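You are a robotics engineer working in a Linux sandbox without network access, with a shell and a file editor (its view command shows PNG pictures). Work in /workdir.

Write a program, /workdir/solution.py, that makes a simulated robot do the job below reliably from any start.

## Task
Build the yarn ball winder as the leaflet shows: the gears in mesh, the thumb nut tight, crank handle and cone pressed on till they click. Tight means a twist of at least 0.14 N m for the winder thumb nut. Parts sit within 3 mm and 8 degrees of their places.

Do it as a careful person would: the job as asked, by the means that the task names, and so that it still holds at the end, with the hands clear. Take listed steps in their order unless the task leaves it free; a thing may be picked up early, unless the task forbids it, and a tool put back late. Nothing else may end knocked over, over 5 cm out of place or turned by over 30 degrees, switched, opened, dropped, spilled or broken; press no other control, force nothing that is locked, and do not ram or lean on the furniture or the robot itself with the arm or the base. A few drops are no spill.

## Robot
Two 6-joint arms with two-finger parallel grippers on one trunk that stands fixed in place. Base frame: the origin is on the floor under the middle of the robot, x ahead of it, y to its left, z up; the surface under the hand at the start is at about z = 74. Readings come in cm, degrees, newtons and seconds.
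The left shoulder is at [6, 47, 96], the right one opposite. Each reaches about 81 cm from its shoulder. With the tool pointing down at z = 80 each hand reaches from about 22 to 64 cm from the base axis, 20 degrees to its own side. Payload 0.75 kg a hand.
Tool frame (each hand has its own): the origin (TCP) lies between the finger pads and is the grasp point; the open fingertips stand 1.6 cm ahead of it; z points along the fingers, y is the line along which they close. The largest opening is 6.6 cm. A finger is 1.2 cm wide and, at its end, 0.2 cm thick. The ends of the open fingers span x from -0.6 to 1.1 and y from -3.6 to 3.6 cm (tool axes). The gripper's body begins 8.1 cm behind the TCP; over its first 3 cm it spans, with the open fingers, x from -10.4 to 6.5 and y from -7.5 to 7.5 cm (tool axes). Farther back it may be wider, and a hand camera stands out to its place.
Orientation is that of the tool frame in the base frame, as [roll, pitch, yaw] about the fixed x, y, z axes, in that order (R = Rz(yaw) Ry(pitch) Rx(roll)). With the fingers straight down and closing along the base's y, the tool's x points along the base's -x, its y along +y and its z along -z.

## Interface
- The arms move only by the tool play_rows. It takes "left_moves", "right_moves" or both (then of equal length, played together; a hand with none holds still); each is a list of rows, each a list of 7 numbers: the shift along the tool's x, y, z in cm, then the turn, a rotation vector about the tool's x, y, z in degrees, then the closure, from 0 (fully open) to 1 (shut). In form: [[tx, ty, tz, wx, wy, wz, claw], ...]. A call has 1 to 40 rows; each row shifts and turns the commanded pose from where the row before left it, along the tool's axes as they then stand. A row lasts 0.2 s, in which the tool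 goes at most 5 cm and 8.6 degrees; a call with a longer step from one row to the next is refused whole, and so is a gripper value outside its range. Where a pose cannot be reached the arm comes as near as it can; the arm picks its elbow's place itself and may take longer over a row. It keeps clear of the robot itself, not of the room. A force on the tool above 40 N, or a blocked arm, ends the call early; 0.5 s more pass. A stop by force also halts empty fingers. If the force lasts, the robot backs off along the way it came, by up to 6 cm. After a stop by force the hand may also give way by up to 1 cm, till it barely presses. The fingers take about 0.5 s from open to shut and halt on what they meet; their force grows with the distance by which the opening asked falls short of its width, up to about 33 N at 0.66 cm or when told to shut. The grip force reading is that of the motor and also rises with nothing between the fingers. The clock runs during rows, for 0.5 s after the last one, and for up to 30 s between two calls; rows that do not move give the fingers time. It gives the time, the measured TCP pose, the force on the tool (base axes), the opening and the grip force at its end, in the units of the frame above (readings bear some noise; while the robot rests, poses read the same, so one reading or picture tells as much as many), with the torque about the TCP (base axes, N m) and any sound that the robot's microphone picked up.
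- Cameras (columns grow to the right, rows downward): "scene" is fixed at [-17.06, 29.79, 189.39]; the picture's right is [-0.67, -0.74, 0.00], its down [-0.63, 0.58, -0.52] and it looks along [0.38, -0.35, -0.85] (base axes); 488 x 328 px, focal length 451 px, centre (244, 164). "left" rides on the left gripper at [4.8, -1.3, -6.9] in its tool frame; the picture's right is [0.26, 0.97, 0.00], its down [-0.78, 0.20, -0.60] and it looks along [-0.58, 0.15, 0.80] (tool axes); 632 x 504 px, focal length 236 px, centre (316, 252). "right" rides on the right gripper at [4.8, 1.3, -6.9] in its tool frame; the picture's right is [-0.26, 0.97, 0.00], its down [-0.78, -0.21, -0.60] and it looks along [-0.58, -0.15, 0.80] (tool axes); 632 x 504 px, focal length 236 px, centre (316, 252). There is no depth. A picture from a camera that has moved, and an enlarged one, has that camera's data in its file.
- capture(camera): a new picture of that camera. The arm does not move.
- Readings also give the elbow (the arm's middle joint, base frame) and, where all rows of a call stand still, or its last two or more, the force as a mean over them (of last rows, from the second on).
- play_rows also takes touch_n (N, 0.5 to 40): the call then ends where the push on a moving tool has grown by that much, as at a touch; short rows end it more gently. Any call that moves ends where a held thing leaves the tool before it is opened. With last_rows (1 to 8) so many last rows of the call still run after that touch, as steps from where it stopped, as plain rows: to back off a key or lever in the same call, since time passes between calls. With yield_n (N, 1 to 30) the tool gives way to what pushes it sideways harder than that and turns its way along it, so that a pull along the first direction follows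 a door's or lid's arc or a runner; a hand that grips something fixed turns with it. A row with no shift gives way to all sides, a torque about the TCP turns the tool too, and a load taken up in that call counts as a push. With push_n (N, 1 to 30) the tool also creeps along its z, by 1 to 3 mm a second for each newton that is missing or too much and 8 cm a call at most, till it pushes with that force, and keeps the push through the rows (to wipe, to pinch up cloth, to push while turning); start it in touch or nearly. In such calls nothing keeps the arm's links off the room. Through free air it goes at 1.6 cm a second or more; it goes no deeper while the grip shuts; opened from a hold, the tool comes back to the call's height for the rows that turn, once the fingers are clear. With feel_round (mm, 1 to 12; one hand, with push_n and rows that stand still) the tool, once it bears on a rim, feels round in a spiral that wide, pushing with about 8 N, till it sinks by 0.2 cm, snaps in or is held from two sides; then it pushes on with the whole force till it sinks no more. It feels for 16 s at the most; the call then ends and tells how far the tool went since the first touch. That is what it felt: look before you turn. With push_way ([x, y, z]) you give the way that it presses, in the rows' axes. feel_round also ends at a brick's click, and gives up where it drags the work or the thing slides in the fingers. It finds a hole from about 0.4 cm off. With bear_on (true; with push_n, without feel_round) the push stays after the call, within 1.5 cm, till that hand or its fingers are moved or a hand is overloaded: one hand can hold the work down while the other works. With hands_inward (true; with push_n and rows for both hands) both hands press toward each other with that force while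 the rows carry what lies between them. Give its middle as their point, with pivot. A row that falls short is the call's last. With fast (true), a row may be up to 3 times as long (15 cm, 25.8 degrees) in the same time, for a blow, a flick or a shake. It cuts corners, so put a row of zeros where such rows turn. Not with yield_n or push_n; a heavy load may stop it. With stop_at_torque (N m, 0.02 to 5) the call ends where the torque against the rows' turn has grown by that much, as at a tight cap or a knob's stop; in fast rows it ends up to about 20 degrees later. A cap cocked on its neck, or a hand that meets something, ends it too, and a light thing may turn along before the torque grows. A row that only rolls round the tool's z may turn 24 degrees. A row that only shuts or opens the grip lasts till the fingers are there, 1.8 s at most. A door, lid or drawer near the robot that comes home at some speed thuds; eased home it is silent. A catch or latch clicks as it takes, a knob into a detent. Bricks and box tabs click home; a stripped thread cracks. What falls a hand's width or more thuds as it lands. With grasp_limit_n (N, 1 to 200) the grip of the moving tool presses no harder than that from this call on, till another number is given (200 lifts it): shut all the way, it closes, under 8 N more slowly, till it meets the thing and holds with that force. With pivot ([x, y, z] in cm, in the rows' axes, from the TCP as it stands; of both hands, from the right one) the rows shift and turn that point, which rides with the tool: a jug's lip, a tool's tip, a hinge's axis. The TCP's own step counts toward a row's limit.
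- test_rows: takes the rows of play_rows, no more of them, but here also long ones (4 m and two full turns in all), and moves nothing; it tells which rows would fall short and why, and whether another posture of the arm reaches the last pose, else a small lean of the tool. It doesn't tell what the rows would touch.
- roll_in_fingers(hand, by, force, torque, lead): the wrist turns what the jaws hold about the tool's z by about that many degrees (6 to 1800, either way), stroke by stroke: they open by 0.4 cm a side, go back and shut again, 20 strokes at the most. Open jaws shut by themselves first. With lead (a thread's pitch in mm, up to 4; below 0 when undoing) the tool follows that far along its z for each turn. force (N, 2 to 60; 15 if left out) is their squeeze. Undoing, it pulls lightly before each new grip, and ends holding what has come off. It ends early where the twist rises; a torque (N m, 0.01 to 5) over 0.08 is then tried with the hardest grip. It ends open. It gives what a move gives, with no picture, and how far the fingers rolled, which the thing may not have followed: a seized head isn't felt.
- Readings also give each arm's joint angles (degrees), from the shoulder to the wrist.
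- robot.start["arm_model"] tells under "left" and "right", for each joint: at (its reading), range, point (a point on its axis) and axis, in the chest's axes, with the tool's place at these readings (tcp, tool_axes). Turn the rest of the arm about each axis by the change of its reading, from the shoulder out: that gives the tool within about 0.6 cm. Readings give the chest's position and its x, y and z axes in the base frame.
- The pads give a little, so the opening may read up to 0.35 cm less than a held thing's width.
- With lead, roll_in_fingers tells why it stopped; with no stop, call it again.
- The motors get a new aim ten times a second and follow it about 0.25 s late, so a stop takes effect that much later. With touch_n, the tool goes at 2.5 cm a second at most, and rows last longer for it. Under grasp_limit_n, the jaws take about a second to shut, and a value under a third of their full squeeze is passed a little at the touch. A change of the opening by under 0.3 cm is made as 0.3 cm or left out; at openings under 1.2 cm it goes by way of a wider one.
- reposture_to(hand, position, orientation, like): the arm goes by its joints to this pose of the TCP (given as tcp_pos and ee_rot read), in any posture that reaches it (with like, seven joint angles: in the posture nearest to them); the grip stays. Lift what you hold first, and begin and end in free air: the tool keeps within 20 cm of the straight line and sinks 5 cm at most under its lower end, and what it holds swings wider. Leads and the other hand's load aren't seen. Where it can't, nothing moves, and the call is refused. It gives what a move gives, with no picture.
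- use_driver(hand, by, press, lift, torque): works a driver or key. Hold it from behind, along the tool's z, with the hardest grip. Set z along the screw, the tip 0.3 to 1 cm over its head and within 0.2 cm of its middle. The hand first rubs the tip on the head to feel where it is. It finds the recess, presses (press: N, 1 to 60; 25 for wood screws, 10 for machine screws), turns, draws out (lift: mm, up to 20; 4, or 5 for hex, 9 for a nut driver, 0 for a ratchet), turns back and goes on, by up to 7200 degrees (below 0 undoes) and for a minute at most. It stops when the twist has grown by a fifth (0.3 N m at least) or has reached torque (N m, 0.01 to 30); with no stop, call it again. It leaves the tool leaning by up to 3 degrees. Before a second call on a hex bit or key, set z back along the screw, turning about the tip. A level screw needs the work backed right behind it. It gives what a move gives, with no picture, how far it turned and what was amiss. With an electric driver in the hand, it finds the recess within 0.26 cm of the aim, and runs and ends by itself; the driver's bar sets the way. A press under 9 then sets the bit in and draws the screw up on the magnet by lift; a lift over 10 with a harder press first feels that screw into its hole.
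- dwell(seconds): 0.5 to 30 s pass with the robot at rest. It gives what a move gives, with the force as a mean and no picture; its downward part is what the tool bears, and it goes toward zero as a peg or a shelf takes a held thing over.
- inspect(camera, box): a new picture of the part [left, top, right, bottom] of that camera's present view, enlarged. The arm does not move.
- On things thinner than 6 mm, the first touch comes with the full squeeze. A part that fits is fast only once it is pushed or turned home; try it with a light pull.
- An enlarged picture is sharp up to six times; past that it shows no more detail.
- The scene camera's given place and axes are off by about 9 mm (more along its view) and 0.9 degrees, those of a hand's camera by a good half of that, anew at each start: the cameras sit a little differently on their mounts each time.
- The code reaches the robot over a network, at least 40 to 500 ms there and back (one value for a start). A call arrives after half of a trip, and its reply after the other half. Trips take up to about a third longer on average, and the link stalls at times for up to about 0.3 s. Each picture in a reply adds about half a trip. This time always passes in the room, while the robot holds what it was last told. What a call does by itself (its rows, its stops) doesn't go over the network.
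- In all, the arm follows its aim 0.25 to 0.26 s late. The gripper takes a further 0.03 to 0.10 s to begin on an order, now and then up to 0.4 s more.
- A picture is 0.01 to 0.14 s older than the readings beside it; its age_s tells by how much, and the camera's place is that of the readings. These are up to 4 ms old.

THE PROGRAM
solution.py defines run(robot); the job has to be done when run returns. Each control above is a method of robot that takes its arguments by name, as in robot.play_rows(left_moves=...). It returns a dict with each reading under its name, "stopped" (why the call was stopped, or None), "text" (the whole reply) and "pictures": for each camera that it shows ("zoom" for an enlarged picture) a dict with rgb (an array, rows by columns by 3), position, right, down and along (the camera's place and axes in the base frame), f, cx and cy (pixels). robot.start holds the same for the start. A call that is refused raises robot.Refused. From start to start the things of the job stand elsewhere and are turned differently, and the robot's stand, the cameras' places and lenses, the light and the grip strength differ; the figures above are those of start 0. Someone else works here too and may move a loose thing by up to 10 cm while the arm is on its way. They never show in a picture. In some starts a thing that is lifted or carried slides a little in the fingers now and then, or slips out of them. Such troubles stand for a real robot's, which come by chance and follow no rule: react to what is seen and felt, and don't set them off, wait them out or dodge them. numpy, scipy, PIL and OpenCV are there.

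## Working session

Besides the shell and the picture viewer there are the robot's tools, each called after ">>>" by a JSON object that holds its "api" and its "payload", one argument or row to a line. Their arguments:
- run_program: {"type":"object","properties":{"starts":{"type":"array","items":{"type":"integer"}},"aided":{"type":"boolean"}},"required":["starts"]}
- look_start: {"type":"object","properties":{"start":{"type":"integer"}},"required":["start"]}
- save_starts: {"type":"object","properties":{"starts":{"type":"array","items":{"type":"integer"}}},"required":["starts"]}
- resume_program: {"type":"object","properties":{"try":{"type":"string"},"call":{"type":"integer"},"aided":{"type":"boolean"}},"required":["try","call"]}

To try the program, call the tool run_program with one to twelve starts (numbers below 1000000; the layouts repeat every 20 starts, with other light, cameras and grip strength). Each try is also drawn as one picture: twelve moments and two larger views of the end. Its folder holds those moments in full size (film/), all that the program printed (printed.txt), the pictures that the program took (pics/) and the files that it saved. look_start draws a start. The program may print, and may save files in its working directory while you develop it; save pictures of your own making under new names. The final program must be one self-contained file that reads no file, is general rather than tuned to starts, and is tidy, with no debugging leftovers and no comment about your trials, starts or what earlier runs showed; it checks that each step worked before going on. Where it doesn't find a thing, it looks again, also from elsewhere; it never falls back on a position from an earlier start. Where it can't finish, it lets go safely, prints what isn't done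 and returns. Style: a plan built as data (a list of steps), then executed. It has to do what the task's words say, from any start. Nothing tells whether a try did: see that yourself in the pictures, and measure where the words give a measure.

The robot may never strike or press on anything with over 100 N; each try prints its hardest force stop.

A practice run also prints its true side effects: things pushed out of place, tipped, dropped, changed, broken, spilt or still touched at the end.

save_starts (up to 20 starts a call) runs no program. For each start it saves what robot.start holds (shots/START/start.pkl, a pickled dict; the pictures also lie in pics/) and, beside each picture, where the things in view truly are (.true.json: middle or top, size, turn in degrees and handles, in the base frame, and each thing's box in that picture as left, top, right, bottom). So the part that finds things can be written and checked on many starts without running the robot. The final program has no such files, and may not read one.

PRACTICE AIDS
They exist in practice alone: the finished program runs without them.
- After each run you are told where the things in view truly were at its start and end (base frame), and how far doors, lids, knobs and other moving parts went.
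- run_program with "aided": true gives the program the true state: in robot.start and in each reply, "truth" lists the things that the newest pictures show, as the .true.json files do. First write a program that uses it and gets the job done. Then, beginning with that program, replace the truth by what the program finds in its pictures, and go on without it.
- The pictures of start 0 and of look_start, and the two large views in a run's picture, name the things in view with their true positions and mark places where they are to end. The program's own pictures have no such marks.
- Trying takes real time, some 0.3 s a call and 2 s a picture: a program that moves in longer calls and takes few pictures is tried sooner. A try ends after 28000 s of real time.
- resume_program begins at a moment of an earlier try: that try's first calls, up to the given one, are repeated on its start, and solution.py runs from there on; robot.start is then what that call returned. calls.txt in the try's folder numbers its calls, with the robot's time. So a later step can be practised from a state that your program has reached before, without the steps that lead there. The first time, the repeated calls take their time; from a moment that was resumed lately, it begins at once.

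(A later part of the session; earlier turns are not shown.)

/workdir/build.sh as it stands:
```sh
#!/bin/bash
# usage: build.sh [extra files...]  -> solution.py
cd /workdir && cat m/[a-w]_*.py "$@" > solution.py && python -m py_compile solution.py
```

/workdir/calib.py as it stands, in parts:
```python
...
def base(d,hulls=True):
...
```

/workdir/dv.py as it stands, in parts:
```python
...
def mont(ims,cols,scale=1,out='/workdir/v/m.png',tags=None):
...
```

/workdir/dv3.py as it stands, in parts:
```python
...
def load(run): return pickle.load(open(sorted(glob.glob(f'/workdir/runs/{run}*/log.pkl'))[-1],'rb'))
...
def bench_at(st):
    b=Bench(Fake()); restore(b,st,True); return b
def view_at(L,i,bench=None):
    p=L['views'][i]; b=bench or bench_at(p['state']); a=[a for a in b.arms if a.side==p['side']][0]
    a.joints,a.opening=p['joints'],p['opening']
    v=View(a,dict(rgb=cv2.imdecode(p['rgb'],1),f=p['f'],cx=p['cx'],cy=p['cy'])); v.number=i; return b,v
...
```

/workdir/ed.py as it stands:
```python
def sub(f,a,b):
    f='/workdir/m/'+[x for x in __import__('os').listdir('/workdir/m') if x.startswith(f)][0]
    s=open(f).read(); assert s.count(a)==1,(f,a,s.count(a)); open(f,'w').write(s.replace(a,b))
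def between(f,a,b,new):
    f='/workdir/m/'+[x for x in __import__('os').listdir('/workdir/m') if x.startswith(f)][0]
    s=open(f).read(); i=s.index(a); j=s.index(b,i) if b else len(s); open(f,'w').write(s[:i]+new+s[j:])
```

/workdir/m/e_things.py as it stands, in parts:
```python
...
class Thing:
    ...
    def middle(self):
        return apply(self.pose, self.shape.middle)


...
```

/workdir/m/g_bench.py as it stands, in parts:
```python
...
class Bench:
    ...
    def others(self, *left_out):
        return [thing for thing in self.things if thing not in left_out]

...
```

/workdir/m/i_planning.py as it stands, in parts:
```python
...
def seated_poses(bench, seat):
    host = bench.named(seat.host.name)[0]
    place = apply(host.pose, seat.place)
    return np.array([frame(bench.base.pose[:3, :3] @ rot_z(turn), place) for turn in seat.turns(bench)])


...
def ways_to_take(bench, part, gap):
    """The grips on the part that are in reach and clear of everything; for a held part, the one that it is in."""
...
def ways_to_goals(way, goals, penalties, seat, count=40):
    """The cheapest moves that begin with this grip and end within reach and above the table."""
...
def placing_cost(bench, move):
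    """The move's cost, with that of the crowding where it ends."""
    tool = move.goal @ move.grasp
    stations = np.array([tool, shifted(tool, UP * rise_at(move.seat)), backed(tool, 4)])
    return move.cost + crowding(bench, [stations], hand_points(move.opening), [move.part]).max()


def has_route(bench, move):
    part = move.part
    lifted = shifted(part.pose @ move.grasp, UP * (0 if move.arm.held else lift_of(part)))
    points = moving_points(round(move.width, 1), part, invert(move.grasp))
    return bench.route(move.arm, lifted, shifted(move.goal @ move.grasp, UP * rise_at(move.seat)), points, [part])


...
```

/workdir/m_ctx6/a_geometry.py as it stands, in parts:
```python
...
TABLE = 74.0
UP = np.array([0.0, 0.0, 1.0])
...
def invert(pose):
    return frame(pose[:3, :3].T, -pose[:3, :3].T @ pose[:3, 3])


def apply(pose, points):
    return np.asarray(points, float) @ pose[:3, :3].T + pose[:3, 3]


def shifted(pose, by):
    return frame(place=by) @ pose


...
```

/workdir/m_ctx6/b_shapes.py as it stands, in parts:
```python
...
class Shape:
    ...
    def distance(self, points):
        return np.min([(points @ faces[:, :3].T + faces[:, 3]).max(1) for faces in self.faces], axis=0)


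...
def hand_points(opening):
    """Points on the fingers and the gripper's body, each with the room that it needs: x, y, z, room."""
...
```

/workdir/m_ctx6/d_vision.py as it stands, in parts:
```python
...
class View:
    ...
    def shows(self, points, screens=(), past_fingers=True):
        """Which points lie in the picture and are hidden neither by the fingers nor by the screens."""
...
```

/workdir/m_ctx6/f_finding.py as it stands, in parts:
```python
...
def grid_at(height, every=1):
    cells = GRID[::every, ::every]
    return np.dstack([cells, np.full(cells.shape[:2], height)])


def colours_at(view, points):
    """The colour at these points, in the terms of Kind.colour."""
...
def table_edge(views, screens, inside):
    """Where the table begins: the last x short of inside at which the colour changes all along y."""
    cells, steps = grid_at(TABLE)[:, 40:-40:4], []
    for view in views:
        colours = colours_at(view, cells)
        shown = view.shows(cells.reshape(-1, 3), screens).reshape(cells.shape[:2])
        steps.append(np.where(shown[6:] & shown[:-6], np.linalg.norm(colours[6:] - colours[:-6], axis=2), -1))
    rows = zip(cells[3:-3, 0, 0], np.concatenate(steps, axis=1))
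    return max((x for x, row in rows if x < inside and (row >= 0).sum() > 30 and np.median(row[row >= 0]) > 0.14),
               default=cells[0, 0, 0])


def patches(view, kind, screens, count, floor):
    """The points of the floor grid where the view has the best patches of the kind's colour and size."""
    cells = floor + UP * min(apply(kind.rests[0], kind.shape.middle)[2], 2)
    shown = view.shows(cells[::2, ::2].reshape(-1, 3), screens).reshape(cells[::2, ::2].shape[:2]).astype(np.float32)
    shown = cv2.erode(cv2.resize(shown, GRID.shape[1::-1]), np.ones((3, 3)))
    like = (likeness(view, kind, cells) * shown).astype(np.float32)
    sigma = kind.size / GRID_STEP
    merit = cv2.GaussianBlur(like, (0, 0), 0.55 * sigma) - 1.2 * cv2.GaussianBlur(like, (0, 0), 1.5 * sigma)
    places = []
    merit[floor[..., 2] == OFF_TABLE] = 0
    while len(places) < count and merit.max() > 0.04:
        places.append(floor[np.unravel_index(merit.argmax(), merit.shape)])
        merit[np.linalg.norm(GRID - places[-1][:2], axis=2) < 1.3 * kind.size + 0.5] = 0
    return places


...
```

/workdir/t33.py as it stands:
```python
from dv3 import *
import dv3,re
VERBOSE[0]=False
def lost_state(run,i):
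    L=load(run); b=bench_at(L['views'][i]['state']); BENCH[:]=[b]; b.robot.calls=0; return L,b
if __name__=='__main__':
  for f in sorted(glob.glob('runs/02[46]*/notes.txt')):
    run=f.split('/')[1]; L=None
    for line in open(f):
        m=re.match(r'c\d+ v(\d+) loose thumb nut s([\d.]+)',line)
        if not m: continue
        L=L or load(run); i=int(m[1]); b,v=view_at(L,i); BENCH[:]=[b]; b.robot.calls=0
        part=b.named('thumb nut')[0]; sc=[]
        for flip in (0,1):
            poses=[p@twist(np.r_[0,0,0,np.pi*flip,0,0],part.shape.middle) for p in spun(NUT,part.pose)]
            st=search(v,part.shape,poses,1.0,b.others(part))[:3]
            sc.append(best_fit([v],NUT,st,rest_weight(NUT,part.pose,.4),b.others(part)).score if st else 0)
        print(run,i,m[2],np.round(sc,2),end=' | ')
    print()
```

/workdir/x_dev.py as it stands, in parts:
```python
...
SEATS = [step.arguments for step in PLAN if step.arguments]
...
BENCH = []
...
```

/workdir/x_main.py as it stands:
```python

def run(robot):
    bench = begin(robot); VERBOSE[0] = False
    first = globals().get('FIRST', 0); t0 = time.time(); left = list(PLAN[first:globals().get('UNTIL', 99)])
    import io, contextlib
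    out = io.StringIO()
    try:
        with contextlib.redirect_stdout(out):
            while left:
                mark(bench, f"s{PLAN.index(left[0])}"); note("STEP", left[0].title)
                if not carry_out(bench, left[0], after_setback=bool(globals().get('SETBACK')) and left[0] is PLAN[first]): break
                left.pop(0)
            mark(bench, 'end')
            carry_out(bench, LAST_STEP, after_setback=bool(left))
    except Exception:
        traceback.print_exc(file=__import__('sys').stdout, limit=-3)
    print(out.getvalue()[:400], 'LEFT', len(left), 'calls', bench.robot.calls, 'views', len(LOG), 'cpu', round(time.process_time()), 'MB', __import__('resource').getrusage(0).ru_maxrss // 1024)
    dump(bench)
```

>>> {"api": "run_program", "payload": {
  "starts": [40,41,42,43,44,52,54]
}}

```text
start 40: the program ran to its end; ended at 958 s after 454 calls; force stops 0; side effects: none; picture: runs/029_start40/film.png
truly, at the start (base frame, cm): brass spacer middle [31.8, 10.5, 74.5], turned 23.0 degrees; brass spacer middle [22.8, -25.4, 74.5], turned 44.0 degrees; large gear middle [38.0, -42.6, 75.7], turned 104.0 degrees; small gear middle [49.3, -2.7, 76.0], turned 87.0 degrees; yarn guide middle [45.2, 13.0, 80.0], turned -90.0 degrees; winder thumb nut middle [21.4, -6.6, 74.6], turned -87.0 degrees; crank handle middle [40.6, -4.2, 76.9], turned -117.0 degrees; winding cone middle [52.4, -18.5, 76.6], turned -33.0 degrees; parts holder middle [45.2, 10.0, 75.6], turned -90.0 degrees; safety pin box middle [42.5, 29.0, 74.8], turned -97.0 degrees; leaflet middle [67.1, -6.3, 87.3], turned -90.0 degrees; teal mailer right inner wall middle [32.8, 37.7, 74.1], turned to 0.0 degrees (shut 90.0, open 0.0); teal mailer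 right wall top middle [32.8, 41.4, 74.1], turned to 0.0 degrees (shut 90.0, open 0.0)
truly, at the end (base frame, cm): brass spacer middle [38.2, -18.7, 76.5], turned -85.0 degrees; large gear middle [38.2, -18.7, 78.7], turned 155.0 degrees; small gear middle [38.2, -9.5, 79.0], turned 109.0 degrees; yarn guide middle [38.2, -1.3, 80.2], turned -91.0 degrees; winder thumb nut middle [38.2, -18.7, 80.6], turned -82.0 degrees; crank handle middle [34.2, -16.9, 80.7], turned 46.0 degrees; winding cone middle [38.2, -9.5, 83.8], turned -129.0 degrees; teal mailer right inner wall middle [32.8, 37.7, 74.1], turned to 0.0 degrees (shut 90.0, open 0.0); teal mailer right wall top middle [32.8, 41.4, 74.1], turned to 0.0 degrees (shut 90.0, open 0.0); teal mailer right outer wall middle [32.8, 45.2, 74.1], turned to 0.0 degrees (shut 90.0, open 0.0); safety pin box middle [42.5, 29.0, 74.8], turned -97.0 degrees; teal mailer right front ear middle [23.1, 46.1, 74.1], turned to -0.0 degrees (shut 90.0, open 0.0); teal mailer right back ear middle [42.5, 46.1, 74.1], turned to 0.0 degrees (shut 90.0, open 0.0); teal mailer middle [32.8, 59.0, 74.1], turned -90.0 degrees; teal mailer front wall middle [23.0, 59.0, 74.1], turned to 0.0 degrees (shut 90.0, open 0.0); parts holder middle [45.0, 10.1, 75.6], turned -89.0 degrees
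truly, parts that move: teal mailer right inner wall turns from 90 (shut) to 0 (open) degrees: 0 at the start, 0 to 0 on the way, 0 at the end; teal mailer right wall top turns from 90 (shut) to 0 (open) degrees: 0 at the start, 0 to 0 on the way, 0 at the end; teal mailer right front ear turns from 90 (shut) to 0 (open) degrees: -0 at the start, -0 to -0 on the way, -0 at the end; teal mailer right outer wall turns from 90 (shut) to 0 (open) degrees: 0 at the start, 0 to 0 on the way, 0 at the end; teal mailer right back ear turns from 90 (shut) to 0 (open) degrees: 0 at the start, 0 to 0 on the way, 0 at the end; teal mailer front wall turns from 90 (shut) to 0 (open) degrees: 0 at the start, 0 to 0 on the way, 0 at the end; teal mailer right lid wing turns from 90 (shut) to 0 (open) degrees: 0 at the start, 0 to 0 on the way, 0 at the end
 LEFT 0 calls 454 views 156 cpu 264 MB 457

start 41: the program ran to its end; ended at 1196 s after 588 calls; force stops 0; side effects: none; picture: runs/029_start41/film.png
truly, at the start (base frame, cm): brass spacer middle [42.6, 9.2, 74.5], turned -38.0 degrees; brass spacer middle [59.5, -14.1, 74.5], turned -99.0 degrees; large gear middle [55.4, -37.5, 75.7], turned -177.0 degrees; small gear middle [59.4, -2.3, 76.0], turned -80.0 degrees; yarn guide middle [54.7, 15.2, 80.0], turned -105.0 degrees; winder thumb nut middle [37.1, 3.8, 74.6], turned 152.0 degrees; crank handle middle [31.7, 10.2, 74.9], turned 133.0 degrees; winding cone middle [60.8, -20.8, 76.6], turned 33.0 degrees; parts holder middle [54.0, 12.3, 75.6], turned -105.0 degrees; safety pin box middle [52.5, 29.0, 74.8], turned -97.0 degrees; teal mailer right inner wall middle [42.8, 37.7, 74.1], turned to 0.0 degrees (shut 90.0, open 0.0);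 teal mailer right wall top middle [42.8, 41.4, 74.1], turned to 0.0 degrees (shut 90.0, open 0.0); teal mailer right front ear middle [33.1, 46.1, 74.1], turned to -0.0 degrees (shut 90.0, open 0.0); teal mailer right outer wall middle [42.8, 45.2, 74.1], turned to 0.0 degrees (shut 90.0, open 0.0); leaflet middle [78.1, -9.2, 87.3], turned -93.0 degrees
truly, at the end (base frame, cm): brass spacer middle [48.2, -9.5, 76.5], turned -61.0 degrees; large gear middle [48.2, -18.7, 78.7], turned -151.0 degrees; small gear middle [48.2, -9.5, 79.0], turned -117.0 degrees; yarn guide middle [48.2, -1.3, 80.2], turned -90.0 degrees; winder thumb nut middle [48.2, -18.7, 80.6], turned 129.0 degrees; crank handle middle [44.4, -20.8, 80.7], turned 53.0 degrees; winding cone middle [48.2, -9.5, 83.8], turned -141.0 degrees; teal mailer right front ear middle [33.1, 46.1, 74.1], turned to -0.0 degrees (shut 90.0, open 0.0); teal mailer right inner wall middle [42.8, 37.7, 74.1], turned to 0.0 degrees (shut 90.0, open 0.0); teal mailer right wall top middle [42.8, 41.4, 74.1], turned to 0.0 degrees (shut 90.0, open 0.0); teal mailer right outer wall middle [42.8, 45.2, 74.1], turned to 0.0 degrees (shut 90.0, open 0.0); safety pin box middle [52.5, 29.0, 74.8], turned -97.0 degrees; teal mailer front wall middle [33.0, 59.0, 74.1], turned to 0.0 degrees (shut 90.0, open 0.0); teal mailer right back ear middle [52.5, 46.1, 74.1], turned to 0.0 degrees (shut 90.0, open 0.0); teal mailer middle [42.8, 59.0, 74.1], turned -90.0 degrees
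truly, parts that move: teal mailer right inner wall turns from 90 (shut) to 0 (open) degrees: 0 at the start, 0 to 0 on the way, 0 at the end; teal mailer right wall top turns from 90 (shut) to 0 (open) degrees: 0 at the start, 0 to 0 on the way, 0 at the end; teal mailer right front ear turns from 90 (shut) to 0 (open) degrees: -0 at the start, -0 to -0 on the way, -0 at the end; teal mailer right outer wall turns from 90 (shut) to 0 (open) degrees: 0 at the start, 0 to 0 on the way, 0 at the end; teal mailer front wall turns from 90 (shut) to 0 (open) degrees: 0 at the start, 0 to 0 on the way, 0 at the end; teal mailer right back ear turns from 90 (shut) to 0 (open) degrees: 0 at the start, 0 to 0 on the way, 0 at the end; teal mailer right lid wing turns from 90 (shut) to 0 (open) degrees: 0 at the start, 0 to 0 on the way, 0 at the end
 LEFT 0 calls 588 views 196 cpu 259 MB 455

start 42: the program ran to its end; ended at 1055 s after 522 calls; force stops 0; side effects: none; picture: runs/029_start42/film.png
truly, at the start (base frame, cm): brass spacer middle [46.3, -21.6, 74.5], turned 99.0 degrees; brass spacer middle [27.9, -49.5, 74.5], turned -143.0 degrees; large gear middle [56.0, -39.2, 75.7], turned 60.0 degrees; small gear middle [29.9, 15.0, 76.0], turned 74.0 degrees; yarn guide middle [44.8, 7.9, 80.0], turned -89.0 degrees; winder thumb nut middle [28.1, -30.6, 74.6], turned -113.0 degrees; crank handle middle [19.4, -2.6, 74.9], turned -119.0 degrees; winding cone middle [39.6, -46.0, 76.6], turned 99.0 degrees; parts holder middle [44.9, 4.9, 75.6], turned -89.0 degrees; safety pin box middle [42.5, 24.0, 74.8], turned -97.0 degrees; leaflet middle [64.8, -4.6, 87.3], turned -76.0 degrees; teal mailer right inner wall middle [32.8, 32.7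, 74.1], turned to 0.0 degrees (shut 90.0, open 0.0); teal mailer right wall top middle [32.8, 36.4, 74.1], turned to 0.0 degrees (shut 90.0, open 0.0); teal mailer right outer wall middle [32.8, 40.2, 74.1], turned to 0.0 degrees (shut 90.0, open 0.0); teal mailer right back ear middle [42.5, 41.1, 74.1], turned to 0.0 degrees (shut 90.0, open 0.0)
truly, at the end (base frame, cm): brass spacer middle [38.2, -14.5, 76.5], turned 128.0 degrees; large gear middle [38.2, -23.7, 78.7], turned 20.0 degrees; small gear middle [38.2, -14.5, 79.0], turned -71.0 degrees; yarn guide middle [38.2, -6.3, 80.2], turned -90.0 degrees; winder thumb nut middle [38.2, -23.7, 80.6], turned -100.0 degrees; crank handle middle [42.3, -22.2, 80.7], turned -20.0 degrees; winding cone middle [38.2, -14.5, 83.8], turned 119.0 degrees; teal mailer right inner wall middle [32.8, 32.7, 74.1], turned to 0.0 degrees (shut 90.0, open 0.0); teal mailer right wall top middle [32.8, 36.4, 74.1], turned to 0.0 degrees (shut 90.0, open 0.0); teal mailer right front ear middle [23.1, 41.1, 74.1], turned to -0.0 degrees (shut 90.0, open 0.0); teal mailer right outer wall middle [32.8, 40.2, 74.1], turned to 0.0 degrees (shut 90.0, open 0.0); safety pin box middle [42.5, 24.0, 74.8], turned -97.0 degrees; teal mailer right back ear middle [42.5, 41.1, 74.1], turned to 0.0 degrees (shut 90.0, open 0.0); teal mailer front wall middle [23.0, 54.0, 74.1], turned to 0.0 degrees (shut 90.0, open 0.0); teal mailer middle [32.8, 54.0, 74.1], turned -90.0 degrees; teal mailer back wall middle [42.7, 54.0, 74.1], turned to -0.0 degrees (shut 90.0, open 0.0)
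truly, parts that move: teal mailer right inner wall turns from 90 (shut) to 0 (open) degrees: 0 at the start, 0 to 0 on the way, 0 at the end; teal mailer right wall top turns from 90 (shut) to 0 (open) degrees: 0 at the start, 0 to 0 on the way, 0 at the end; teal mailer right outer wall turns from 90 (shut) to 0 (open) degrees: 0 at the start, 0 to 0 on the way, 0 at the end; teal mailer right back ear turns from 90 (shut) to 0 (open) degrees: 0 at the start, 0 to 0 on the way, 0 at the end; teal mailer right front ear turns from 90 (shut) to 0 (open) degrees: -0 at the start, -0 to -0 on the way, -0 at the end; teal mailer front wall turns from 90 (shut) to 0 (open) degrees: 0 at the start, 0 to 0 on the way, 0 at the end; teal mailer right lid wing turns from 90 (shut) to 0 (open) degrees: 0 at the start, 0 to 0 on the way, 0 at the end; teal mailer back wall turns from 90 (shut) to 0 (open) degrees: -0 at the start, -0 to -0 on the way, -0 at the end
 LEFT 0 calls 522 views 182 cpu 239 MB 460

start 43: the program ran to its end; ended at 1695 s after 733 calls; force stops 0; side effects: none; picture: runs/029_start43/film.png
truly, at the start (base frame, cm): brass spacer middle [60.2, -27.2, 74.5], turned -73.0 degrees; brass spacer middle [59.8, -17.7, 74.5], turned 68.0 degrees; large gear middle [47.0, -38.7, 75.7], turned 89.0 degrees; small gear middle [58.7, -9.3, 76.0], turned -46.0 degrees; yarn guide middle [42.7, 13.6, 80.0], turned -88.0 degrees; winder thumb nut middle [29.9, -33.0, 74.6], turned -117.0 degrees; crank handle middle [54.2, 1.9, 74.9], turned 175.0 degrees; winding cone middle [35.6, -12.6, 76.6], turned -30.0 degrees; parts holder middle [42.8, 10.6, 75.6], turned -88.0 degrees
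truly, at the end (base frame, cm): large gear middle [48.2, -18.7, 78.7], turned 165.0 degrees; small gear middle [48.2, -9.5, 79.0], turned -18.0 degrees; yarn guide middle [42.7, 13.6, 80.0], turned -88.0 degrees; winder thumb nut middle [29.9, -33.0, 74.6], turned -117.0 degrees; crank handle middle [54.4, 9.0, 74.9], turned 168.0 degrees; winding cone middle [35.6, -12.6, 76.6], turned -30.0 degrees; teal mailer right front ear middle [33.1, 46.1, 74.1], turned to -0.0 degrees (shut 90.0, open 0.0); teal mailer right inner wall middle [42.8, 37.7, 74.1], turned to 0.0 degrees (shut 90.0, open 0.0); teal mailer right wall top middle [42.8, 41.4, 74.1], turned to 0.0 degrees (shut 90.0, open 0.0); teal mailer right outer wall middle [42.8, 45.2, 74.1], turned to 0.0 degrees (shut 90.0, open 0.0); safety pin box middle [52.5, 29.0, 74.8], turned -97.0 degrees; teal mailer front wall middle [33.0, 59.0, 74.1], turned to 0.0 degrees (shut 90.0, open 0.0); parts holder middle [42.8, 10.6, 75.6], turned -88.0 degrees; teal mailer right back ear middle [52.5, 46.1, 74.1], turned to 0.0 degrees (shut 90.0, open 0.0); teal mailer middle [42.8, 59.0, 74.1], turned -90.0 degrees
truly, parts that move: teal mailer right front ear turns from 90 (shut) to 0 (open) degrees: -0 at the start, -0 to -0 on the way, -0 at the end; teal mailer right inner wall turns from 90 (shut) to 0 (open) degrees: 0 at the start, 0 to 0 on the way, 0 at the end; teal mailer right wall top turns from 90 (shut) to 0 (open) degrees: 0 at the start, 0 to 0 on the way, 0 at the end; teal mailer right outer wall turns from 90 (shut) to 0 (open) degrees: 0 at the start, 0 to 0 on the way, 0 at the end; teal mailer front wall turns from 90 (shut) to 0 (open) degrees: 0 at the start, 0 to 0 on the way, 0 at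 the end; teal mailer right back ear turns from 90 (shut) to 0 (open) degrees: 0 at the start, 0 to 0 on the way, 0 at the end; teal mailer right lid wing turns from 90 (shut) to 0 (open) degrees: 0 at the start, 0 to 0 on the way, 0 at the end
spacer on the threaded axle: the spacer does not get to its place
thumb nut screwed on tight: there is no way to move the thumb nut
thumb nut screwed on tight: there is no way to move the thumb nut
thumb nut screwed on tight: there is no way to move the thumb nut
thumb nut screwed on tight: the thumb nut lies otherwise than it did
thumb nut screwed on tight: there is no way to move the thumb nut
t LEFT 4 calls 733 views 236 cpu 1493 MB 658

start 44: the program ran to its end; ended at 1032 s after 484 calls; force stops 0; side effects: none; picture: runs/029_start44/film.png
truly, at the start (base frame, cm): brass spacer middle [59.8, -3.2, 74.5], turned -4.0 degrees; brass spacer middle [34.2, -18.0, 74.5], turned 124.0 degrees; large gear middle [45.4, -41.0, 75.7], turned -172.0 degrees; small gear middle [31.2, -28.8, 76.0], turned -103.0 degrees; yarn guide middle [44.3, 11.1, 80.0], turned -112.0 degrees; winder thumb nut middle [58.7, -11.7, 74.6], turned -90.0 degrees; crank handle middle [30.9, -9.6, 74.9], turned -135.0 degrees; winding cone middle [58.1, -21.2, 76.6], turned 43.0 degrees; parts holder middle [43.2, 8.4, 75.6], turned -112.0 degrees; safety pin box middle [52.5, 24.0, 74.8], turned -97.0 degrees; teal mailer right inner wall middle [42.8, 32.7, 74.1], turned to 0.0 degrees (shut 90.0, open 0.0); teal mailer right wall top middle [42.8, 36.4, 74.1], turned to 0.0 degrees (shut 90.0, open 0.0); teal mailer right front ear middle [33.1, 41.1, 74.1], turned to -0.0 degrees (shut 90.0, open 0.0); teal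 mailer right outer wall middle [42.8, 40.2, 74.1], turned to 0.0 degrees (shut 90.0, open 0.0); leaflet middle [76.4, -6.7, 87.3], turned -89.0 degrees; teal mailer right back ear middle [52.5, 41.1, 74.1], turned to 0.0 degrees (shut 90.0, open 0.0)
truly, at the end (base frame, cm): brass spacer middle [48.2, -23.7, 76.5], turned -78.0 degrees; brass spacer middle [48.2, -14.5, 76.5], turned 109.0 degrees; large gear middle [48.2, -23.7, 78.7], turned -153.0 degrees; small gear middle [48.2, -14.5, 79.0], turned -87.0 degrees; yarn guide middle [48.2, -6.3, 80.2], turned -90.0 degrees; winder thumb nut middle [48.2, -23.7, 80.6], turned -51.0 degrees; crank handle middle [44.3, -25.7, 80.7], turned 136.0 degrees; winding cone middle [48.2, -14.5, 83.8], turned -137.0 degrees; teal mailer right front ear middle [33.1, 41.1, 74.1], turned to -0.0 degrees (shut 90.0, open 0.0); teal mailer right inner wall middle [42.8, 32.7, 74.1], turned to 0.0 degrees (shut 90.0, open 0.0); teal mailer right wall top middle [42.8, 36.4, 74.1], turned to 0.0 degrees (shut 90.0, open 0.0); teal mailer right outer wall middle [42.8, 40.2, 74.1], turned to 0.0 degrees (shut 90.0, open 0.0); teal mailer front wall middle [33.0, 54.0, 74.1], turned to 0.0 degrees (shut 90.0, open 0.0); teal mailer middle [42.8, 54.0, 74.1], turned -90.0 degrees; safety pin box middle [52.5, 24.0, 74.8], turned -97.0 degrees; teal mailer right back ear middle [52.5, 41.1, 74.1], turned to 0.0 degrees (shut 90.0, open 0.0)
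truly, parts that move: teal mailer right inner wall turns from 90 (shut) to 0 (open) degrees: 0 at the start, 0 to 0 on the way, 0 at the end; teal mailer right wall top turns from 90 (shut) to 0 (open) degrees: 0 at the start, 0 to 0 on the way, 0 at the end; teal mailer right front ear turns from 90 (shut) to 0 (open) degrees: -0 at the start, -0 to -0 on the way, -0 at the end; teal mailer right outer wall turns from 90 (shut) to 0 (open) degrees: 0 at the start, 0 to 0 on the way, 0 at the end; teal mailer right back ear turns from 90 (shut) to 0 (open) degrees: 0 at the start, 0 to 0 on the way, 0 at the end; teal mailer front wall turns from 90 (shut) to 0 (open) degrees: 0 at the start, 0 to 0 on the way, 0 at the end; teal mailer right lid wing turns from 90 (shut) to 0 (open) degrees: 0 at the start, 0 to 0 on the way, 0 at the end
 LEFT 0 calls 484 views 165 cpu 245 MB 456

start 52: the program ran to its end; ended at 1202 s after 588 calls; force stops 0; side effects: none; picture: runs/029_start52/film.png
truly, at the start (base frame, cm): brass spacer middle [38.3, -22.8, 74.5], turned 43.0 degrees; brass spacer middle [37.2, -1.3, 74.5], turned -31.0 degrees; large gear middle [59.8, -34.2, 75.7], turned 179.0 degrees; small gear middle [62.3, -10.7, 76.0], turned 61.0 degrees; yarn guide middle [52.5, 7.6, 80.0], turned -123.0 degrees; winder thumb nut middle [36.7, -29.1, 74.6], turned 38.0 degrees; crank handle middle [58.9, -22.2, 74.9], turned 27.0 degrees; winding cone middle [35.1, -42.3, 76.6], turned -106.0 degrees; parts holder middle [50.8, 5.1, 75.6], turned -123.0 degrees; safety pin box middle [52.5, 19.0, 74.8], turned -97.0 degrees; teal mailer right inner wall middle [42.8, 27.7, 74.1], turned to 0.0 degrees (shut 90.0, open 0.0);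 teal mailer right wall top middle [42.8, 31.4, 74.1], turned to 0.0 degrees (shut 90.0, open 0.0)
truly, at the end (base frame, cm): brass spacer middle [48.2, -19.5, 76.5], turned 43.0 degrees; brass spacer middle [48.2, -28.7, 76.5], turned -80.0 degrees; large gear middle [48.2, -28.7, 78.7], turned 177.0 degrees; small gear middle [48.2, -19.5, 79.0], turned 162.0 degrees; yarn guide middle [48.2, -11.3, 80.2], turned -90.0 degrees; winder thumb nut middle [48.2, -28.7, 80.6], turned 37.0 degrees; crank handle middle [43.8, -28.5, 80.7], turned 170.0 degrees; winding cone middle [48.2, -19.5, 83.8], turned 168.0 degrees; teal mailer right front ear middle [33.1, 36.1, 74.1], turned to -0.0 degrees (shut 90.0, open 0.0); teal mailer right outer wall middle [42.8, 35.2, 74.1], turned to 0.0 degrees (shut 90.0, open 0.0); teal mailer right wall top middle [42.8, 31.4, 74.1], turned to 0.0 degrees (shut 90.0, open 0.0); teal mailer front wall middle [33.0, 49.0, 74.1], turned to 0.0 degrees (shut 90.0, open 0.0); teal mailer right inner wall middle [42.8, 27.7, 74.1], turned to 0.0 degrees (shut 90.0, open 0.0); teal mailer middle [42.8, 49.0, 74.1], turned -90.0 degrees; teal mailer right back ear middle [52.5, 36.1, 74.1], turned to 0.0 degrees (shut 90.0, open 0.0); safety pin box middle [52.5, 19.0, 74.8], turned -97.0 degrees
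truly, parts that move: teal mailer right inner wall turns from 90 (shut) to 0 (open) degrees: 0 at the start, 0 to 0 on the way, 0 at the end; teal mailer right wall top turns from 90 (shut) to 0 (open) degrees: 0 at the start, 0 to 0 on the way, 0 at the end; teal mailer right front ear turns from 90 (shut) to 0 (open) degrees: -0 at the start, -0 to -0 on the way, -0 at the end; teal mailer right outer wall turns from 90 (shut) to 0 (open) degrees: 0 at the start, 0 to 0 on the way, 0 at the end; teal mailer front wall turns from 90 (shut) to 0 (open) degrees: 0 at the start, 0 to 0 on the way, 0 at the end; teal mailer right back ear turns from 90 (shut) to 0 (open) degrees: 0 at the start, 0 to 0 on the way, 0 at the end; teal mailer right lid wing turns from 90 (shut) to 0 (open) degrees: 0 at the start, 0 to 0 on the way, 0 at the end
 LEFT 0 calls 588 views 204 cpu 285 MB 457

start 54: the program ran to its end; ended at 1179 s after 566 calls; force stops 0; side effects: none; picture: runs/029_start54/film.png
truly, at the start (base frame, cm): brass spacer middle [51.7, 6.0, 74.5], turned 131.0 degrees; large gear middle [55.5, -36.9, 75.7], turned -120.0 degrees; small gear middle [31.9, -26.8, 76.0], turned 164.0 degrees; yarn guide middle [51.5, 18.7, 80.0], turned -97.0 degrees; winder thumb nut middle [35.1, 4.4, 74.6], turned 65.0 degrees; crank handle middle [40.2, 3.5, 74.9], turned 178.0 degrees; winding cone middle [60.8, -20.2, 76.6], turned -118.0 degrees; parts holder middle [51.1, 15.7, 75.6], turned -97.0 degrees; safety pin box middle [52.5, 29.0, 74.8], turned -97.0 degrees; teal mailer right inner wall middle [42.8, 37.7, 74.1], turned to 0.0 degrees (shut 90.0, open 0.0); teal mailer right wall top middle [42.8, 41.4, 74.1], turned to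 0.0 degrees (shut 90.0, open 0.0); teal mailer right front ear middle [33.1, 46.1, 74.1], turned to -0.0 degrees (shut 90.0, open 0.0); teal mailer right outer wall middle [42.8, 45.2, 74.1], turned to 0.0 degrees (shut 90.0, open 0.0); leaflet middle [79.2, -15.2, 87.3], turned -93.0 degrees
truly, at the end (base frame, cm): brass spacer middle [48.2, -9.5, 76.5], turned 105.0 degrees; large gear middle [48.2, -18.7, 78.7], turned -88.0 degrees; small gear middle [48.2, -9.5, 79.0], turned 74.0 degrees; yarn guide middle [48.2, -1.3, 80.2], turned -89.0 degrees; winder thumb nut middle [48.2, -18.7, 80.6], turned 112.0 degrees; crank handle middle [48.3, -23.1, 80.7], turned 136.0 degrees; winding cone middle [48.2, -9.5, 83.8], turned 166.0 degrees; teal mailer right front ear middle [33.1, 46.1, 74.1], turned to -0.0 degrees (shut 90.0, open 0.0); teal mailer right inner wall middle [42.8, 37.7, 74.1], turned to 0.0 degrees (shut 90.0, open 0.0); teal mailer right wall top middle [42.8, 41.4, 74.1], turned to 0.0 degrees (shut 90.0, open 0.0); teal mailer right outer wall middle [42.8, 45.2, 74.1], turned to 0.0 degrees (shut 90.0, open 0.0); safety pin box middle [52.5, 29.0, 74.8], turned -97.0 degrees; teal mailer front wall middle [33.0, 59.0, 74.1], turned to 0.0 degrees (shut 90.0, open 0.0); parts holder middle [51.0, 15.8, 75.6], turned -96.0 degrees; teal mailer right back ear middle [52.5, 46.1, 74.1], turned to 0.0 degrees (shut 90.0, open 0.0); teal mailer middle [42.8, 59.0, 74.1], turned -90.0 degrees
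truly, parts that move: teal mailer right inner wall turns from 90 (shut) to 0 (open) degrees: 0 at the start, 0 to 0 on the way, 0 at the end; teal mailer right wall top turns from 90 (shut) to 0 (open) degrees: 0 at the start, 0 to 0 on the way, 0 at the end; teal mailer right front ear turns from 90 (shut) to 0 (open) degrees: -0 at the start, -0 to -0 on the way, -0 at the end; teal mailer right outer wall turns from 90 (shut) to 0 (open) degrees: 0 at the start, 0 to 0 on the way, 0 at the end; teal mailer front wall turns from 90 (shut) to 0 (open) degrees: 0 at the start, 0 to 0 on the way, 0 at the end; teal mailer right back ear turns from 90 (shut) to 0 (open) degrees: 0 at the start, 0 to 0 on the way, 0 at the end; teal mailer right lid wing turns from 90 (shut) to 0 (open) degrees: 0 at the start, 0 to 0 on the way, 0 at the end; teal mailer back wall turns from 90 (shut) to 0 (open) degrees: -0 at the start, -0 to -0 on the way, -0 at the end
spacer on the plain axle: the spacer is not where it was
crank handle pressed on to the large gear's pin: the crank handle is not where it was
 LEFT 0 calls 566 views 189 cpu 265 MB 453
```

```bash
cd /workdir; grep -E "STEP|SETBACK|found|move |edge" runs/029_start43/notes.txt | sed 's/  */ /g;s/\[ /[/g;s/ \]/]/g' | cut -c1-150 | head -120
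```

```text
c0 v-1 STEP find the base and the parts
c58 v26 edge 40.75 1
c58 v26 found large gear 0.96 [46.18 -39.11 75.7] 0.00
c58 v26 found holder 0.84 [42.32 10.18 75.6] 0.00
c58 v26 found yarn guide 0.90 [42.23 13.18 79.75] 0.00
c58 v26 found small gear 0.87 [58.31 -9.87 76.] 0.00
c58 v26 found spacer 1.03 [59.29 -18.23 74.5] 0.00
c58 v26 found spacer 1.01 [59.61 -27.85 74.5] 0.00
c58 v26 found crank handle 0.94 [53.67 1.51 74.91] 87.30
c83 v34 STEP make room around the base
c83 v34 STEP spacer on the plain axle
c83 v34 move spacer right take seat 8 8 0.92 3.50 [59.61 -27.85 74.5] [47.61 -9.96 76.02] 0
c95 v37 move spacer right held seat 7 8 0.64 3.40 [59.22 -27.91 75.54] [47.61 -9.96 76.02] 0
c123 v49 STEP spacer on the threaded axle
c123 v49 move spacer right take seat 16 16 1.25 3.50 [59.29 -18.23 74.5] [47.56 -19.29 76.1] 0
c135 v52 move spacer right held table 15 16 0.93 3.30 [58.92 -18.21 75.6] [58.5 -34.5 74.] 0
c143 v54 move spacer right take seat 0 0 0.68 3.50 [58.68 -34.46 74.69] [47.56 -19.29 76.1] 0
c153 v57 move spacer right held table 0 1 0.74 3.30 [58.5 -34.36 76.12] [56. -49.5 74.] 0
c161 v59 move spacer right take seat 0 0 0.60 3.50 [55.94 -49.55 74.73] [47.56 -19.29 76.1] 0
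c172 v62 move spacer right held table 0 1 0.60 3.40 [55.82 -49.44 76.41] [56. -49.5 74.] 0
c180 v64 move spacer right take seat 0 0 0.60 3.50 [55.87 -49.48 74.74] [47.56 -19.29 76.1] 0
c190 v67 move spacer right held table 0 0 0.53 3.30 [55.75 -49.46 76.24] [56. -49.5 74.] 0
c198 v69 move spacer right take seat 0 0 0.61 3.50 [56.26 -49.57 74.73] [47.56 -19.29 76.1] 0
c208 v72 move spacer right held table 1 0 0.47 3.40 [56.19 -49.58 76.14] [56. -49.5 74.] 0
c216 v74 move spacer right take seat 0 0 0.60 3.50 [56.05 -49.38 74.72] [47.56 -19.29 76.1] 0
c226 v77 move spacer right held seat 0 1 0.46 3.30 [56.02 -49.24 76.32] [47.56 -19.29 76.1] 0
c239 v83 SETBACK the spacer does not get to its place
c243 v85 STEP large gear on the threaded axle
c243 v85 move large gear right take seat 0 0 0.37 4.30 [46.18 -39.11 75.7] [47.56 -19.18 77.03] 0
c253 v88 move large gear right held seat 0 0 0.14 4.10 [46.14 -39.16 77.28] [47.56 -19.18 77.03] 0
c269 v96 STEP small gear on the plain axle, in mesh
c269 v96 move small gear right take seat 16 16 1.75 4.50 [58.31 -9.87 76.] [47.65 -10.03 77.11] 0
c279 v99 move small gear right held seat 16 16 0.59 4.30 [58.11 -10.12 77.35] [47.65 -10.03 77.11] 0
c295 v107 STEP thumb nut screwed on tight
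c344 v122 found cone 0.64 [66.27 -4.23 79.22] 48.93
c344 v122 found thumb nut 0.66 [78.36 -38.92 75.42] 90.00
c344 v122 move crank handle left take table 35 35 29.98 2.88 [53.67 1.51 74.91] [53.5 10.45 74.79] 87
c356 v125 move crank handle left held table 36 38 26.37 2.80 [53.12 1.66 75.36] [53.5 10.45 74.79] 87
c365 v127 SETBACK there is no way to move the thumb nut
c391 v134 found thumb nut 0.73 [46.08 -26.69 75.06] 70.69
c391 v134 SETBACK there is no way to move the thumb nut
c447 v151 found thumb nut 0.72 [77.27 -38.77 75.42] 90.00
c447 v151 SETBACK there is no way to move the thumb nut
c471 v158 found thumb nut 0.78 [63.27 -8.65 75.19] 50.10
c471 v158 move thumb nut right take table 41 8 25.04 3.40 [63.27 -8.65 75.19] [53.5 -33.89 75.42] 90
c476 v159 SETBACK the thumb nut lies otherwise than it did
c478 v159 SETBACK there is no way to move the thumb nut
c534 v176 found thumb nut 0.67 [75.96 -38.69 75.42] 90.00
c534 v176 SETBACK there is no way to move the thumb nut
c558 v183 found thumb nut 0.72 [47.39 0.73 75.04] 66.31
c558 v183 SETBACK there is no way to move the thumb nut
c614 v200 found thumb nut 0.68 [63.48 -10.23 74.91] 50.77
c614 v200 move thumb nut right take table 34 8 21.56 4.10 [63.48 -10.23 74.91] [53.5 -33.89 75.42] 90
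c619 v201 SETBACK the thumb nut is not where it was
c675 v218 found thumb nut 0.67 [64.51 -8.6 74.89] 48.95
c675 v218 SETBACK there is no way to move the thumb nut
c731 v235 found thumb nut 0.67 [79.12 -38.91 75.42] 90.00
c731 v235 SETBACK there is no way to move the thumb nut
```

```bash
cd /workdir && cat > t55.py <<'E'
from t33 import *
def profile(views,screens):
    cells, steps = grid_at(TABLE)[:, 40:-40:4], []
    for view in views:
        colours = colours_at(view, cells)
        shown = view.shows(cells.reshape(-1, 3), screens).reshape(cells.shape[:2])
        d=colours[6:] - colours[:-6]
        steps.append(np.where(shown[6:] & shown[:-6], np.linalg.norm(d, axis=2), -1))
    rows=np.concatenate(steps,axis=1)
    return cells[3:-3,0,0],np.array([np.quantile(r[r>=0],[.25,.5]) if (r>=0).sum()>30 else [0,0] for r in rows]),(rows>=0).sum(1)
for f in sorted(glob.glob('runs/02[789]*/log.pkl')):
    run=f.split('/')[1]; L=load(run); st=L['states']['s1'][1] if 's1' in L['states'] else None
    b=bench_at(st); idx=[i for i in range(13) if L['views'][i]['rgb'] is not None and cv2.imdecode(L['views'][i]['rgb'],1).shape[1]>1000]
    vs=[view_at(L,i,b)[1] for i in idx]
    x,p,n=profile(vs,b.things[:1]); true=b.base.middle[0]-23
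    pk=[k for k in range(1,len(x)-1) if p[k,1]>0.08 and p[k,1]>=p[max(k-6,0):k+7,1].max() and x[k]<b.base.middle[0]-7]
    print(run,len(vs),'true %.1f'%true,'got %.1f'%b.edge,' '.join(f"{x[k]:.1f}:{p[k,0]:.2f}/{p[k,1]:.2f}/{n[k]}" for k in pk))
    if run=='029_start43': mont([v.rgb for v in vs[:4]],2,.5)
E
python t55.py
```

```text
027_start27 7 true 25.2 got 25.7 20.0:0.05/0.13/163 25.2:0.23/0.33/172
027_start32 7 true 24.9 got 25.4 20.0:0.06/0.12/166 25.2:0.28/0.48/176
027_start34 7 true 25.3 got 25.8 20.8:0.06/0.12/164 25.8:0.29/0.42/175
027_start35 7 true 15.6 got 16.1 18.8:0.14/0.15/39 21.8:0.08/0.09/173
027_start36 7 true 20.7 got 21.2 20.0:0.25/0.32/164
027_start37 7 true 30.1 got 30.6 18.8:0.04/0.08/166 22.0:0.04/0.14/172 30.5:0.32/0.63/212
027_start38 7 true 21.5 got 22.0 19.0:0.42/0.58/155 21.2:0.24/0.40/171
027_start39 7 true 20.8 got 21.3 20.5:0.23/0.36/177
028_start30 7 true 15.5 got 15.0 18.5:0.19/0.46/50 22.0:0.08/0.10/181
028_start31 7 true 20.6 got 20.8 19.8:0.27/0.42/172
028_start32 7 true 25.6 got 26.0 18.5:0.08/0.15/44 20.5:0.07/0.13/166 25.2:0.25/0.41/173
028_start33 7 true 25.2 got 26.0 20.8:0.07/0.13/165 25.8:0.39/0.50/175
028_start37 7 true 30.0 got 30.2 22.0:0.04/0.16/172 30.2:0.40/0.62/210
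028_start46 7 true 20.5 got 21.2 20.2:0.31/0.78/166
028_start49 7 true 25.7 got 26.2 21.2:0.04/0.09/166 26.0:0.27/0.37/174
029_start40 7 true 15.8 got 19.0 18.8:0.12/0.14/42 21.8:0.07/0.09/174
029_start41 7 true 25.4 got 26.2 20.8:0.04/0.12/164 24.5:0.26/0.35/172
029_start42 7 true 14.8 got 15.0 18.8:0.09/0.10/160 21.0:0.08/0.09/163
029_start43 7 true 24.6 got 40.8 19.8:0.05/0.14/171 25.0:0.24/0.35/177
029_start44 7 true 25.5 got 26.2 20.5:0.05/0.12/166 26.0:0.36/0.49/176
029_start52 7 true 25.5 got 26.2 18.5:0.08/0.17/60 21.0:0.04/0.13/165 24.8:0.27/0.33/171 38.2:0.03/0.12/193
029_start54 7 true 25.2 got 25.5 21.8:0.06/0.13/171 25.8:0.27/0.37/179
```

View /workdir/v/m.png

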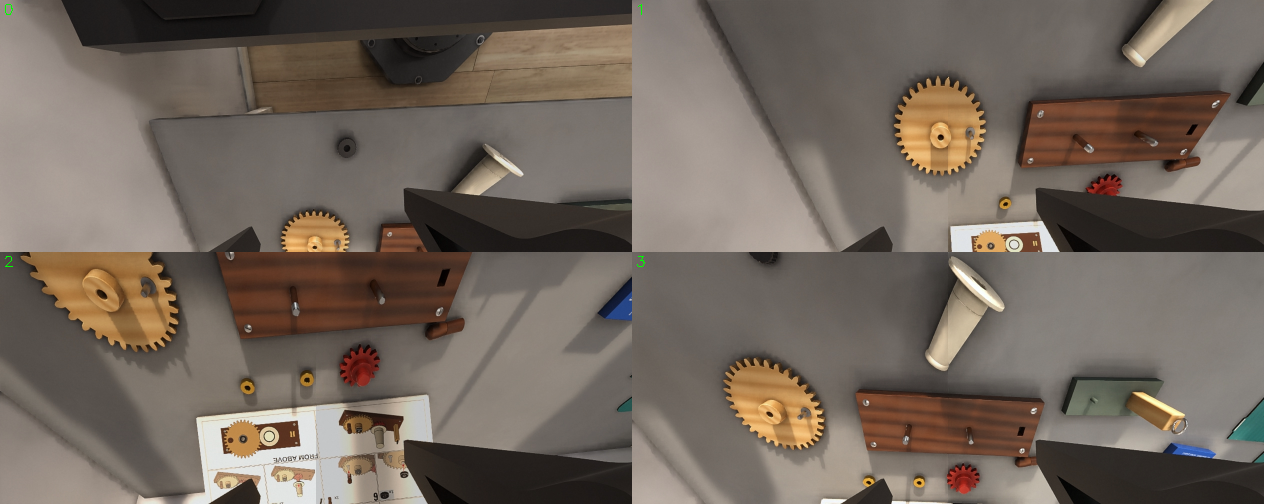

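```bash
cd /workdir && cat > t56.py <<'E'
from t33 import *
L=load('029_start43')
for i in (52,57,62,77):
    st=L['views'][i+1]['state']; b=bench_at(L['views'][i]['state']); BENCH[:]=[b]; b.robot.calls=0
    part=b.arm.held; k=b.things.index(part); part.local=st['things'][k]['local']; seat=SEATS[1][1]
    ways=ways_to_take(b,part,1.3)
    mv=ways_to_goals(ways[0],seated_poses(b,seat),0,seat)
    print(i,'grasp',ways[0].grasp[:3,3],ways[0].opening,[ (round(m.cost,2),round(placing_cost(b,m),2),bool(has_route(b,m))) for m in mv[:3]], len(mv))
    tool=seated_poses(b,seat)[0]@ways[0].grasp
    print('  room',[(t.name,round(float(t.shape.distance(apply(invert(t.pose)@tool,hand_points(ways[0].opening)[:,:3])).min()),2)) for t in b.others(part) if t.name in('base','spacer')])
E
python t56.py; sed -n '/STEP spacer on the thr/,/STEP large/p' runs/029_start43/notes.txt | grep -v " gear \(large\|small\)\| base base" | sed 's/  */ /g;s/\[ /[/g;s/ \]/]/g' | cut -c1-120 | head -24
```

```text
52 grasp [-0.058 -0.004  1.783] 3.3 [(np.float64(0.53), np.float64(14.29), True), (np.float64(0.53), np.float64(14.29), True), (np.float64(0.54), np.float64(14.3), True)] 23
  room [('base', -0.0), ('spacer', 4.54)]
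57 grasp [ 0.189 -0.159  1.602] 3.3 [(np.float64(0.12), np.float64(14.66), True), (np.float64(0.13), np.float64(14.67), True), (np.float64(0.14), np.float64(14.67), True)] 23
  room [('base', -0.02), ('spacer', 3.82)]
62 grasp [ 0.177 -0.102  1.565] 3.4 [(np.float64(0.11), np.float64(16.93), True), (np.float64(0.12), np.float64(16.93), True), (np.float64(0.12), np.float64(16.94), True)] 23
  room [('base', -0.06), ('spacer', 4.03)]
77 grasp [ 0.159 -0.073  1.743] 3.3 [(np.float64(0.11), np.float64(0.46), True), (np.float64(0.12), np.float64(0.47), True), (np.float64(0.12), np.float64(0.47), True)] 23
  room [('base', 0.13), ('spacer', 4.15)]
c123 v49 STEP spacer on the threaded axle
c123 v49 move spacer right take seat 16 16 1.25 3.50 [59.29 -18.23 74.5] [47.56 -19.29 76.1] 0
c127 v50 loose spacer s0.77 n113 d[-0.13 -0.04 0.14] [-0.1 -0.1 -0.]
c129 v51 loose spacer s0.79 n112 d[-0.01 -0.02 -0.] [0.1 -0.1 0.1]
c132 v51 arrive [0. -0.02 -0.13]
c133 v51 grip 2.05 2.20
c135 v52 held spacer s0.86 n81 d[0.03 0.06 0.05] [0.1 -0.3 -0.]
c135 v52 move spacer right held table 15 16 0.93 3.30 [58.92 -18.21 75.6] [58.5 -34.5 74.] 0
c137 v53 held spacer s0.83 n81 d[-0. 0. 0.] [0. 0. -0.]
c139 v53 down [0.09 0.03 0.19] [0.32 -0.23 -0.19]
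c143 v54 loose spacer s0.76 n113 d[0.18 0.04 0.19] [0.3 -0.1 -0.]
c143 v54 move spacer right take seat 0 0 0.68 3.50 [58.68 -34.46 74.69] [47.56 -19.29 76.1] 0
c147 v55 loose spacer s0.76 n111 d[0.06 0.01 0.02] [-0.1 0. -0.1]
c149 v56 loose spacer s0.77 n111 d[0. 0.03 0.] [-0.1 -0.1 -0.2]
c150 v56 arrive [-0.07 -0.03 -0.03]
c151 v56 grip 2.05 2.20
c153 v57 held spacer s0.78 n81 d[-0.14 0.01 0.02] [-0.3 -0.2 0.1]
c153 v57 move spacer right held table 0 1 0.74 3.30 [58.5 -34.36 76.12] [56. -49.5 74.] 0
c155 v58 held spacer s0.74 n81 d[0. 0. 0.01] [-0.1 0. -0.]
c157 v58 down [-0.06 -0.06 0.18] [0.02 0.05 0.12]
c161 v59 loose spacer s0.71 n111 d[-0.06 -0.05 0.23] [-0. -0.3 0.]
c161 v59 move spacer right take seat 0 0 0.60 3.50 [55.94 -49.55 74.73] [47.56 -19.29 76.1] 0
c165 v60 loose spacer s0.73 n112 d[-0.02 0.01 -0.02] [-0. 0. -0.1]
c167 v61 loose spacer s0.75 n112 d[0.01 0.03 -0.01] [0.1 -0. 0.2]
```

```bash
cd /workdir && cat > e2.py <<'E'
from ed import *
between('f_','    rows = zip(cells[3:-3','def patches','''    rows = [row[row >= 0] for row in np.concatenate(steps, axis=1)]
    return max((x - 0.5 for x, row in zip(cells[3:-3, 0, 0], rows)
                if x < inside and len(row) > 90 and np.quantile(row, 0.25) > 0.16), default=cells[0, 0, 0])


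''')
sub('i_','''    """The move's cost, with that of the crowding where it ends."""
    tool = move.goal @ move.grasp
''','''    """The move's cost, with that of the crowding where it ends. The part may fall the last little way."""
    tool = shifted(move.goal @ move.grasp, 0.2 * UP)
''')
E
python e2.py; ./build.sh x_dev.py x_main.py; cat > t57.py <<'E'
from t33 import *
out=[]
for f in sorted(glob.glob('runs/02[6789]*/log.pkl')):
    run=f.split('/')[1]; L=load(run)
    if 's1' not in L['states']: continue
    b=bench_at(L['states']['s1'][1]); idx=[i for i in range(13) if cv2.imdecode(L['views'][i]['rgb'],1).shape[1]>1000]
    vs=[view_at(L,i,b)[1] for i in idx]
    out.append(f"{b.base.middle[0]-23:.1f}:{table_edge(vs,b.things[:1],b.base.middle[0]-7)-(b.base.middle[0]-23):+.1f}")
print(*out)
E
python t57.py; grep -h SETBACK runs/029_start{40,41,42,44,52,54}/notes.txt; grep -c "move .* held table" runs/029_start*/notes.txt
```

```text
25.5:-0.0 14.6:+0.4 24.6:-0.1 25.6:-0.1 30.6:-0.1 25.1:-0.1 20.4:+0.1 25.7:-0.2 25.2:-0.2 24.9:-0.2 25.3:-0.1 15.6:-0.6 20.7:+0.0 30.1:-0.1 21.5:+0.0 20.8:-0.3 15.5:-0.5 20.6:+0.1 25.6:-0.1 25.2:+0.0 30.0:-0.0 20.5:+0.0 25.7:-0.2 15.8:-0.8 25.4:+0.1 14.8:+0.2 24.6:-0.1 25.5:-0.0 25.5:-0.3 25.2:+0.0
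c86 v33 SETBACK the spacer is not where it was
c394 v134 SETBACK the crank handle is not where it was
runs/029_start40/notes.txt:3
runs/029_start41/notes.txt:7
runs/029_start42/notes.txt:3
runs/029_start43/notes.txt:6
runs/029_start44/notes.txt:4
runs/029_start52/notes.txt:7
runs/029_start54/notes.txt:5
```

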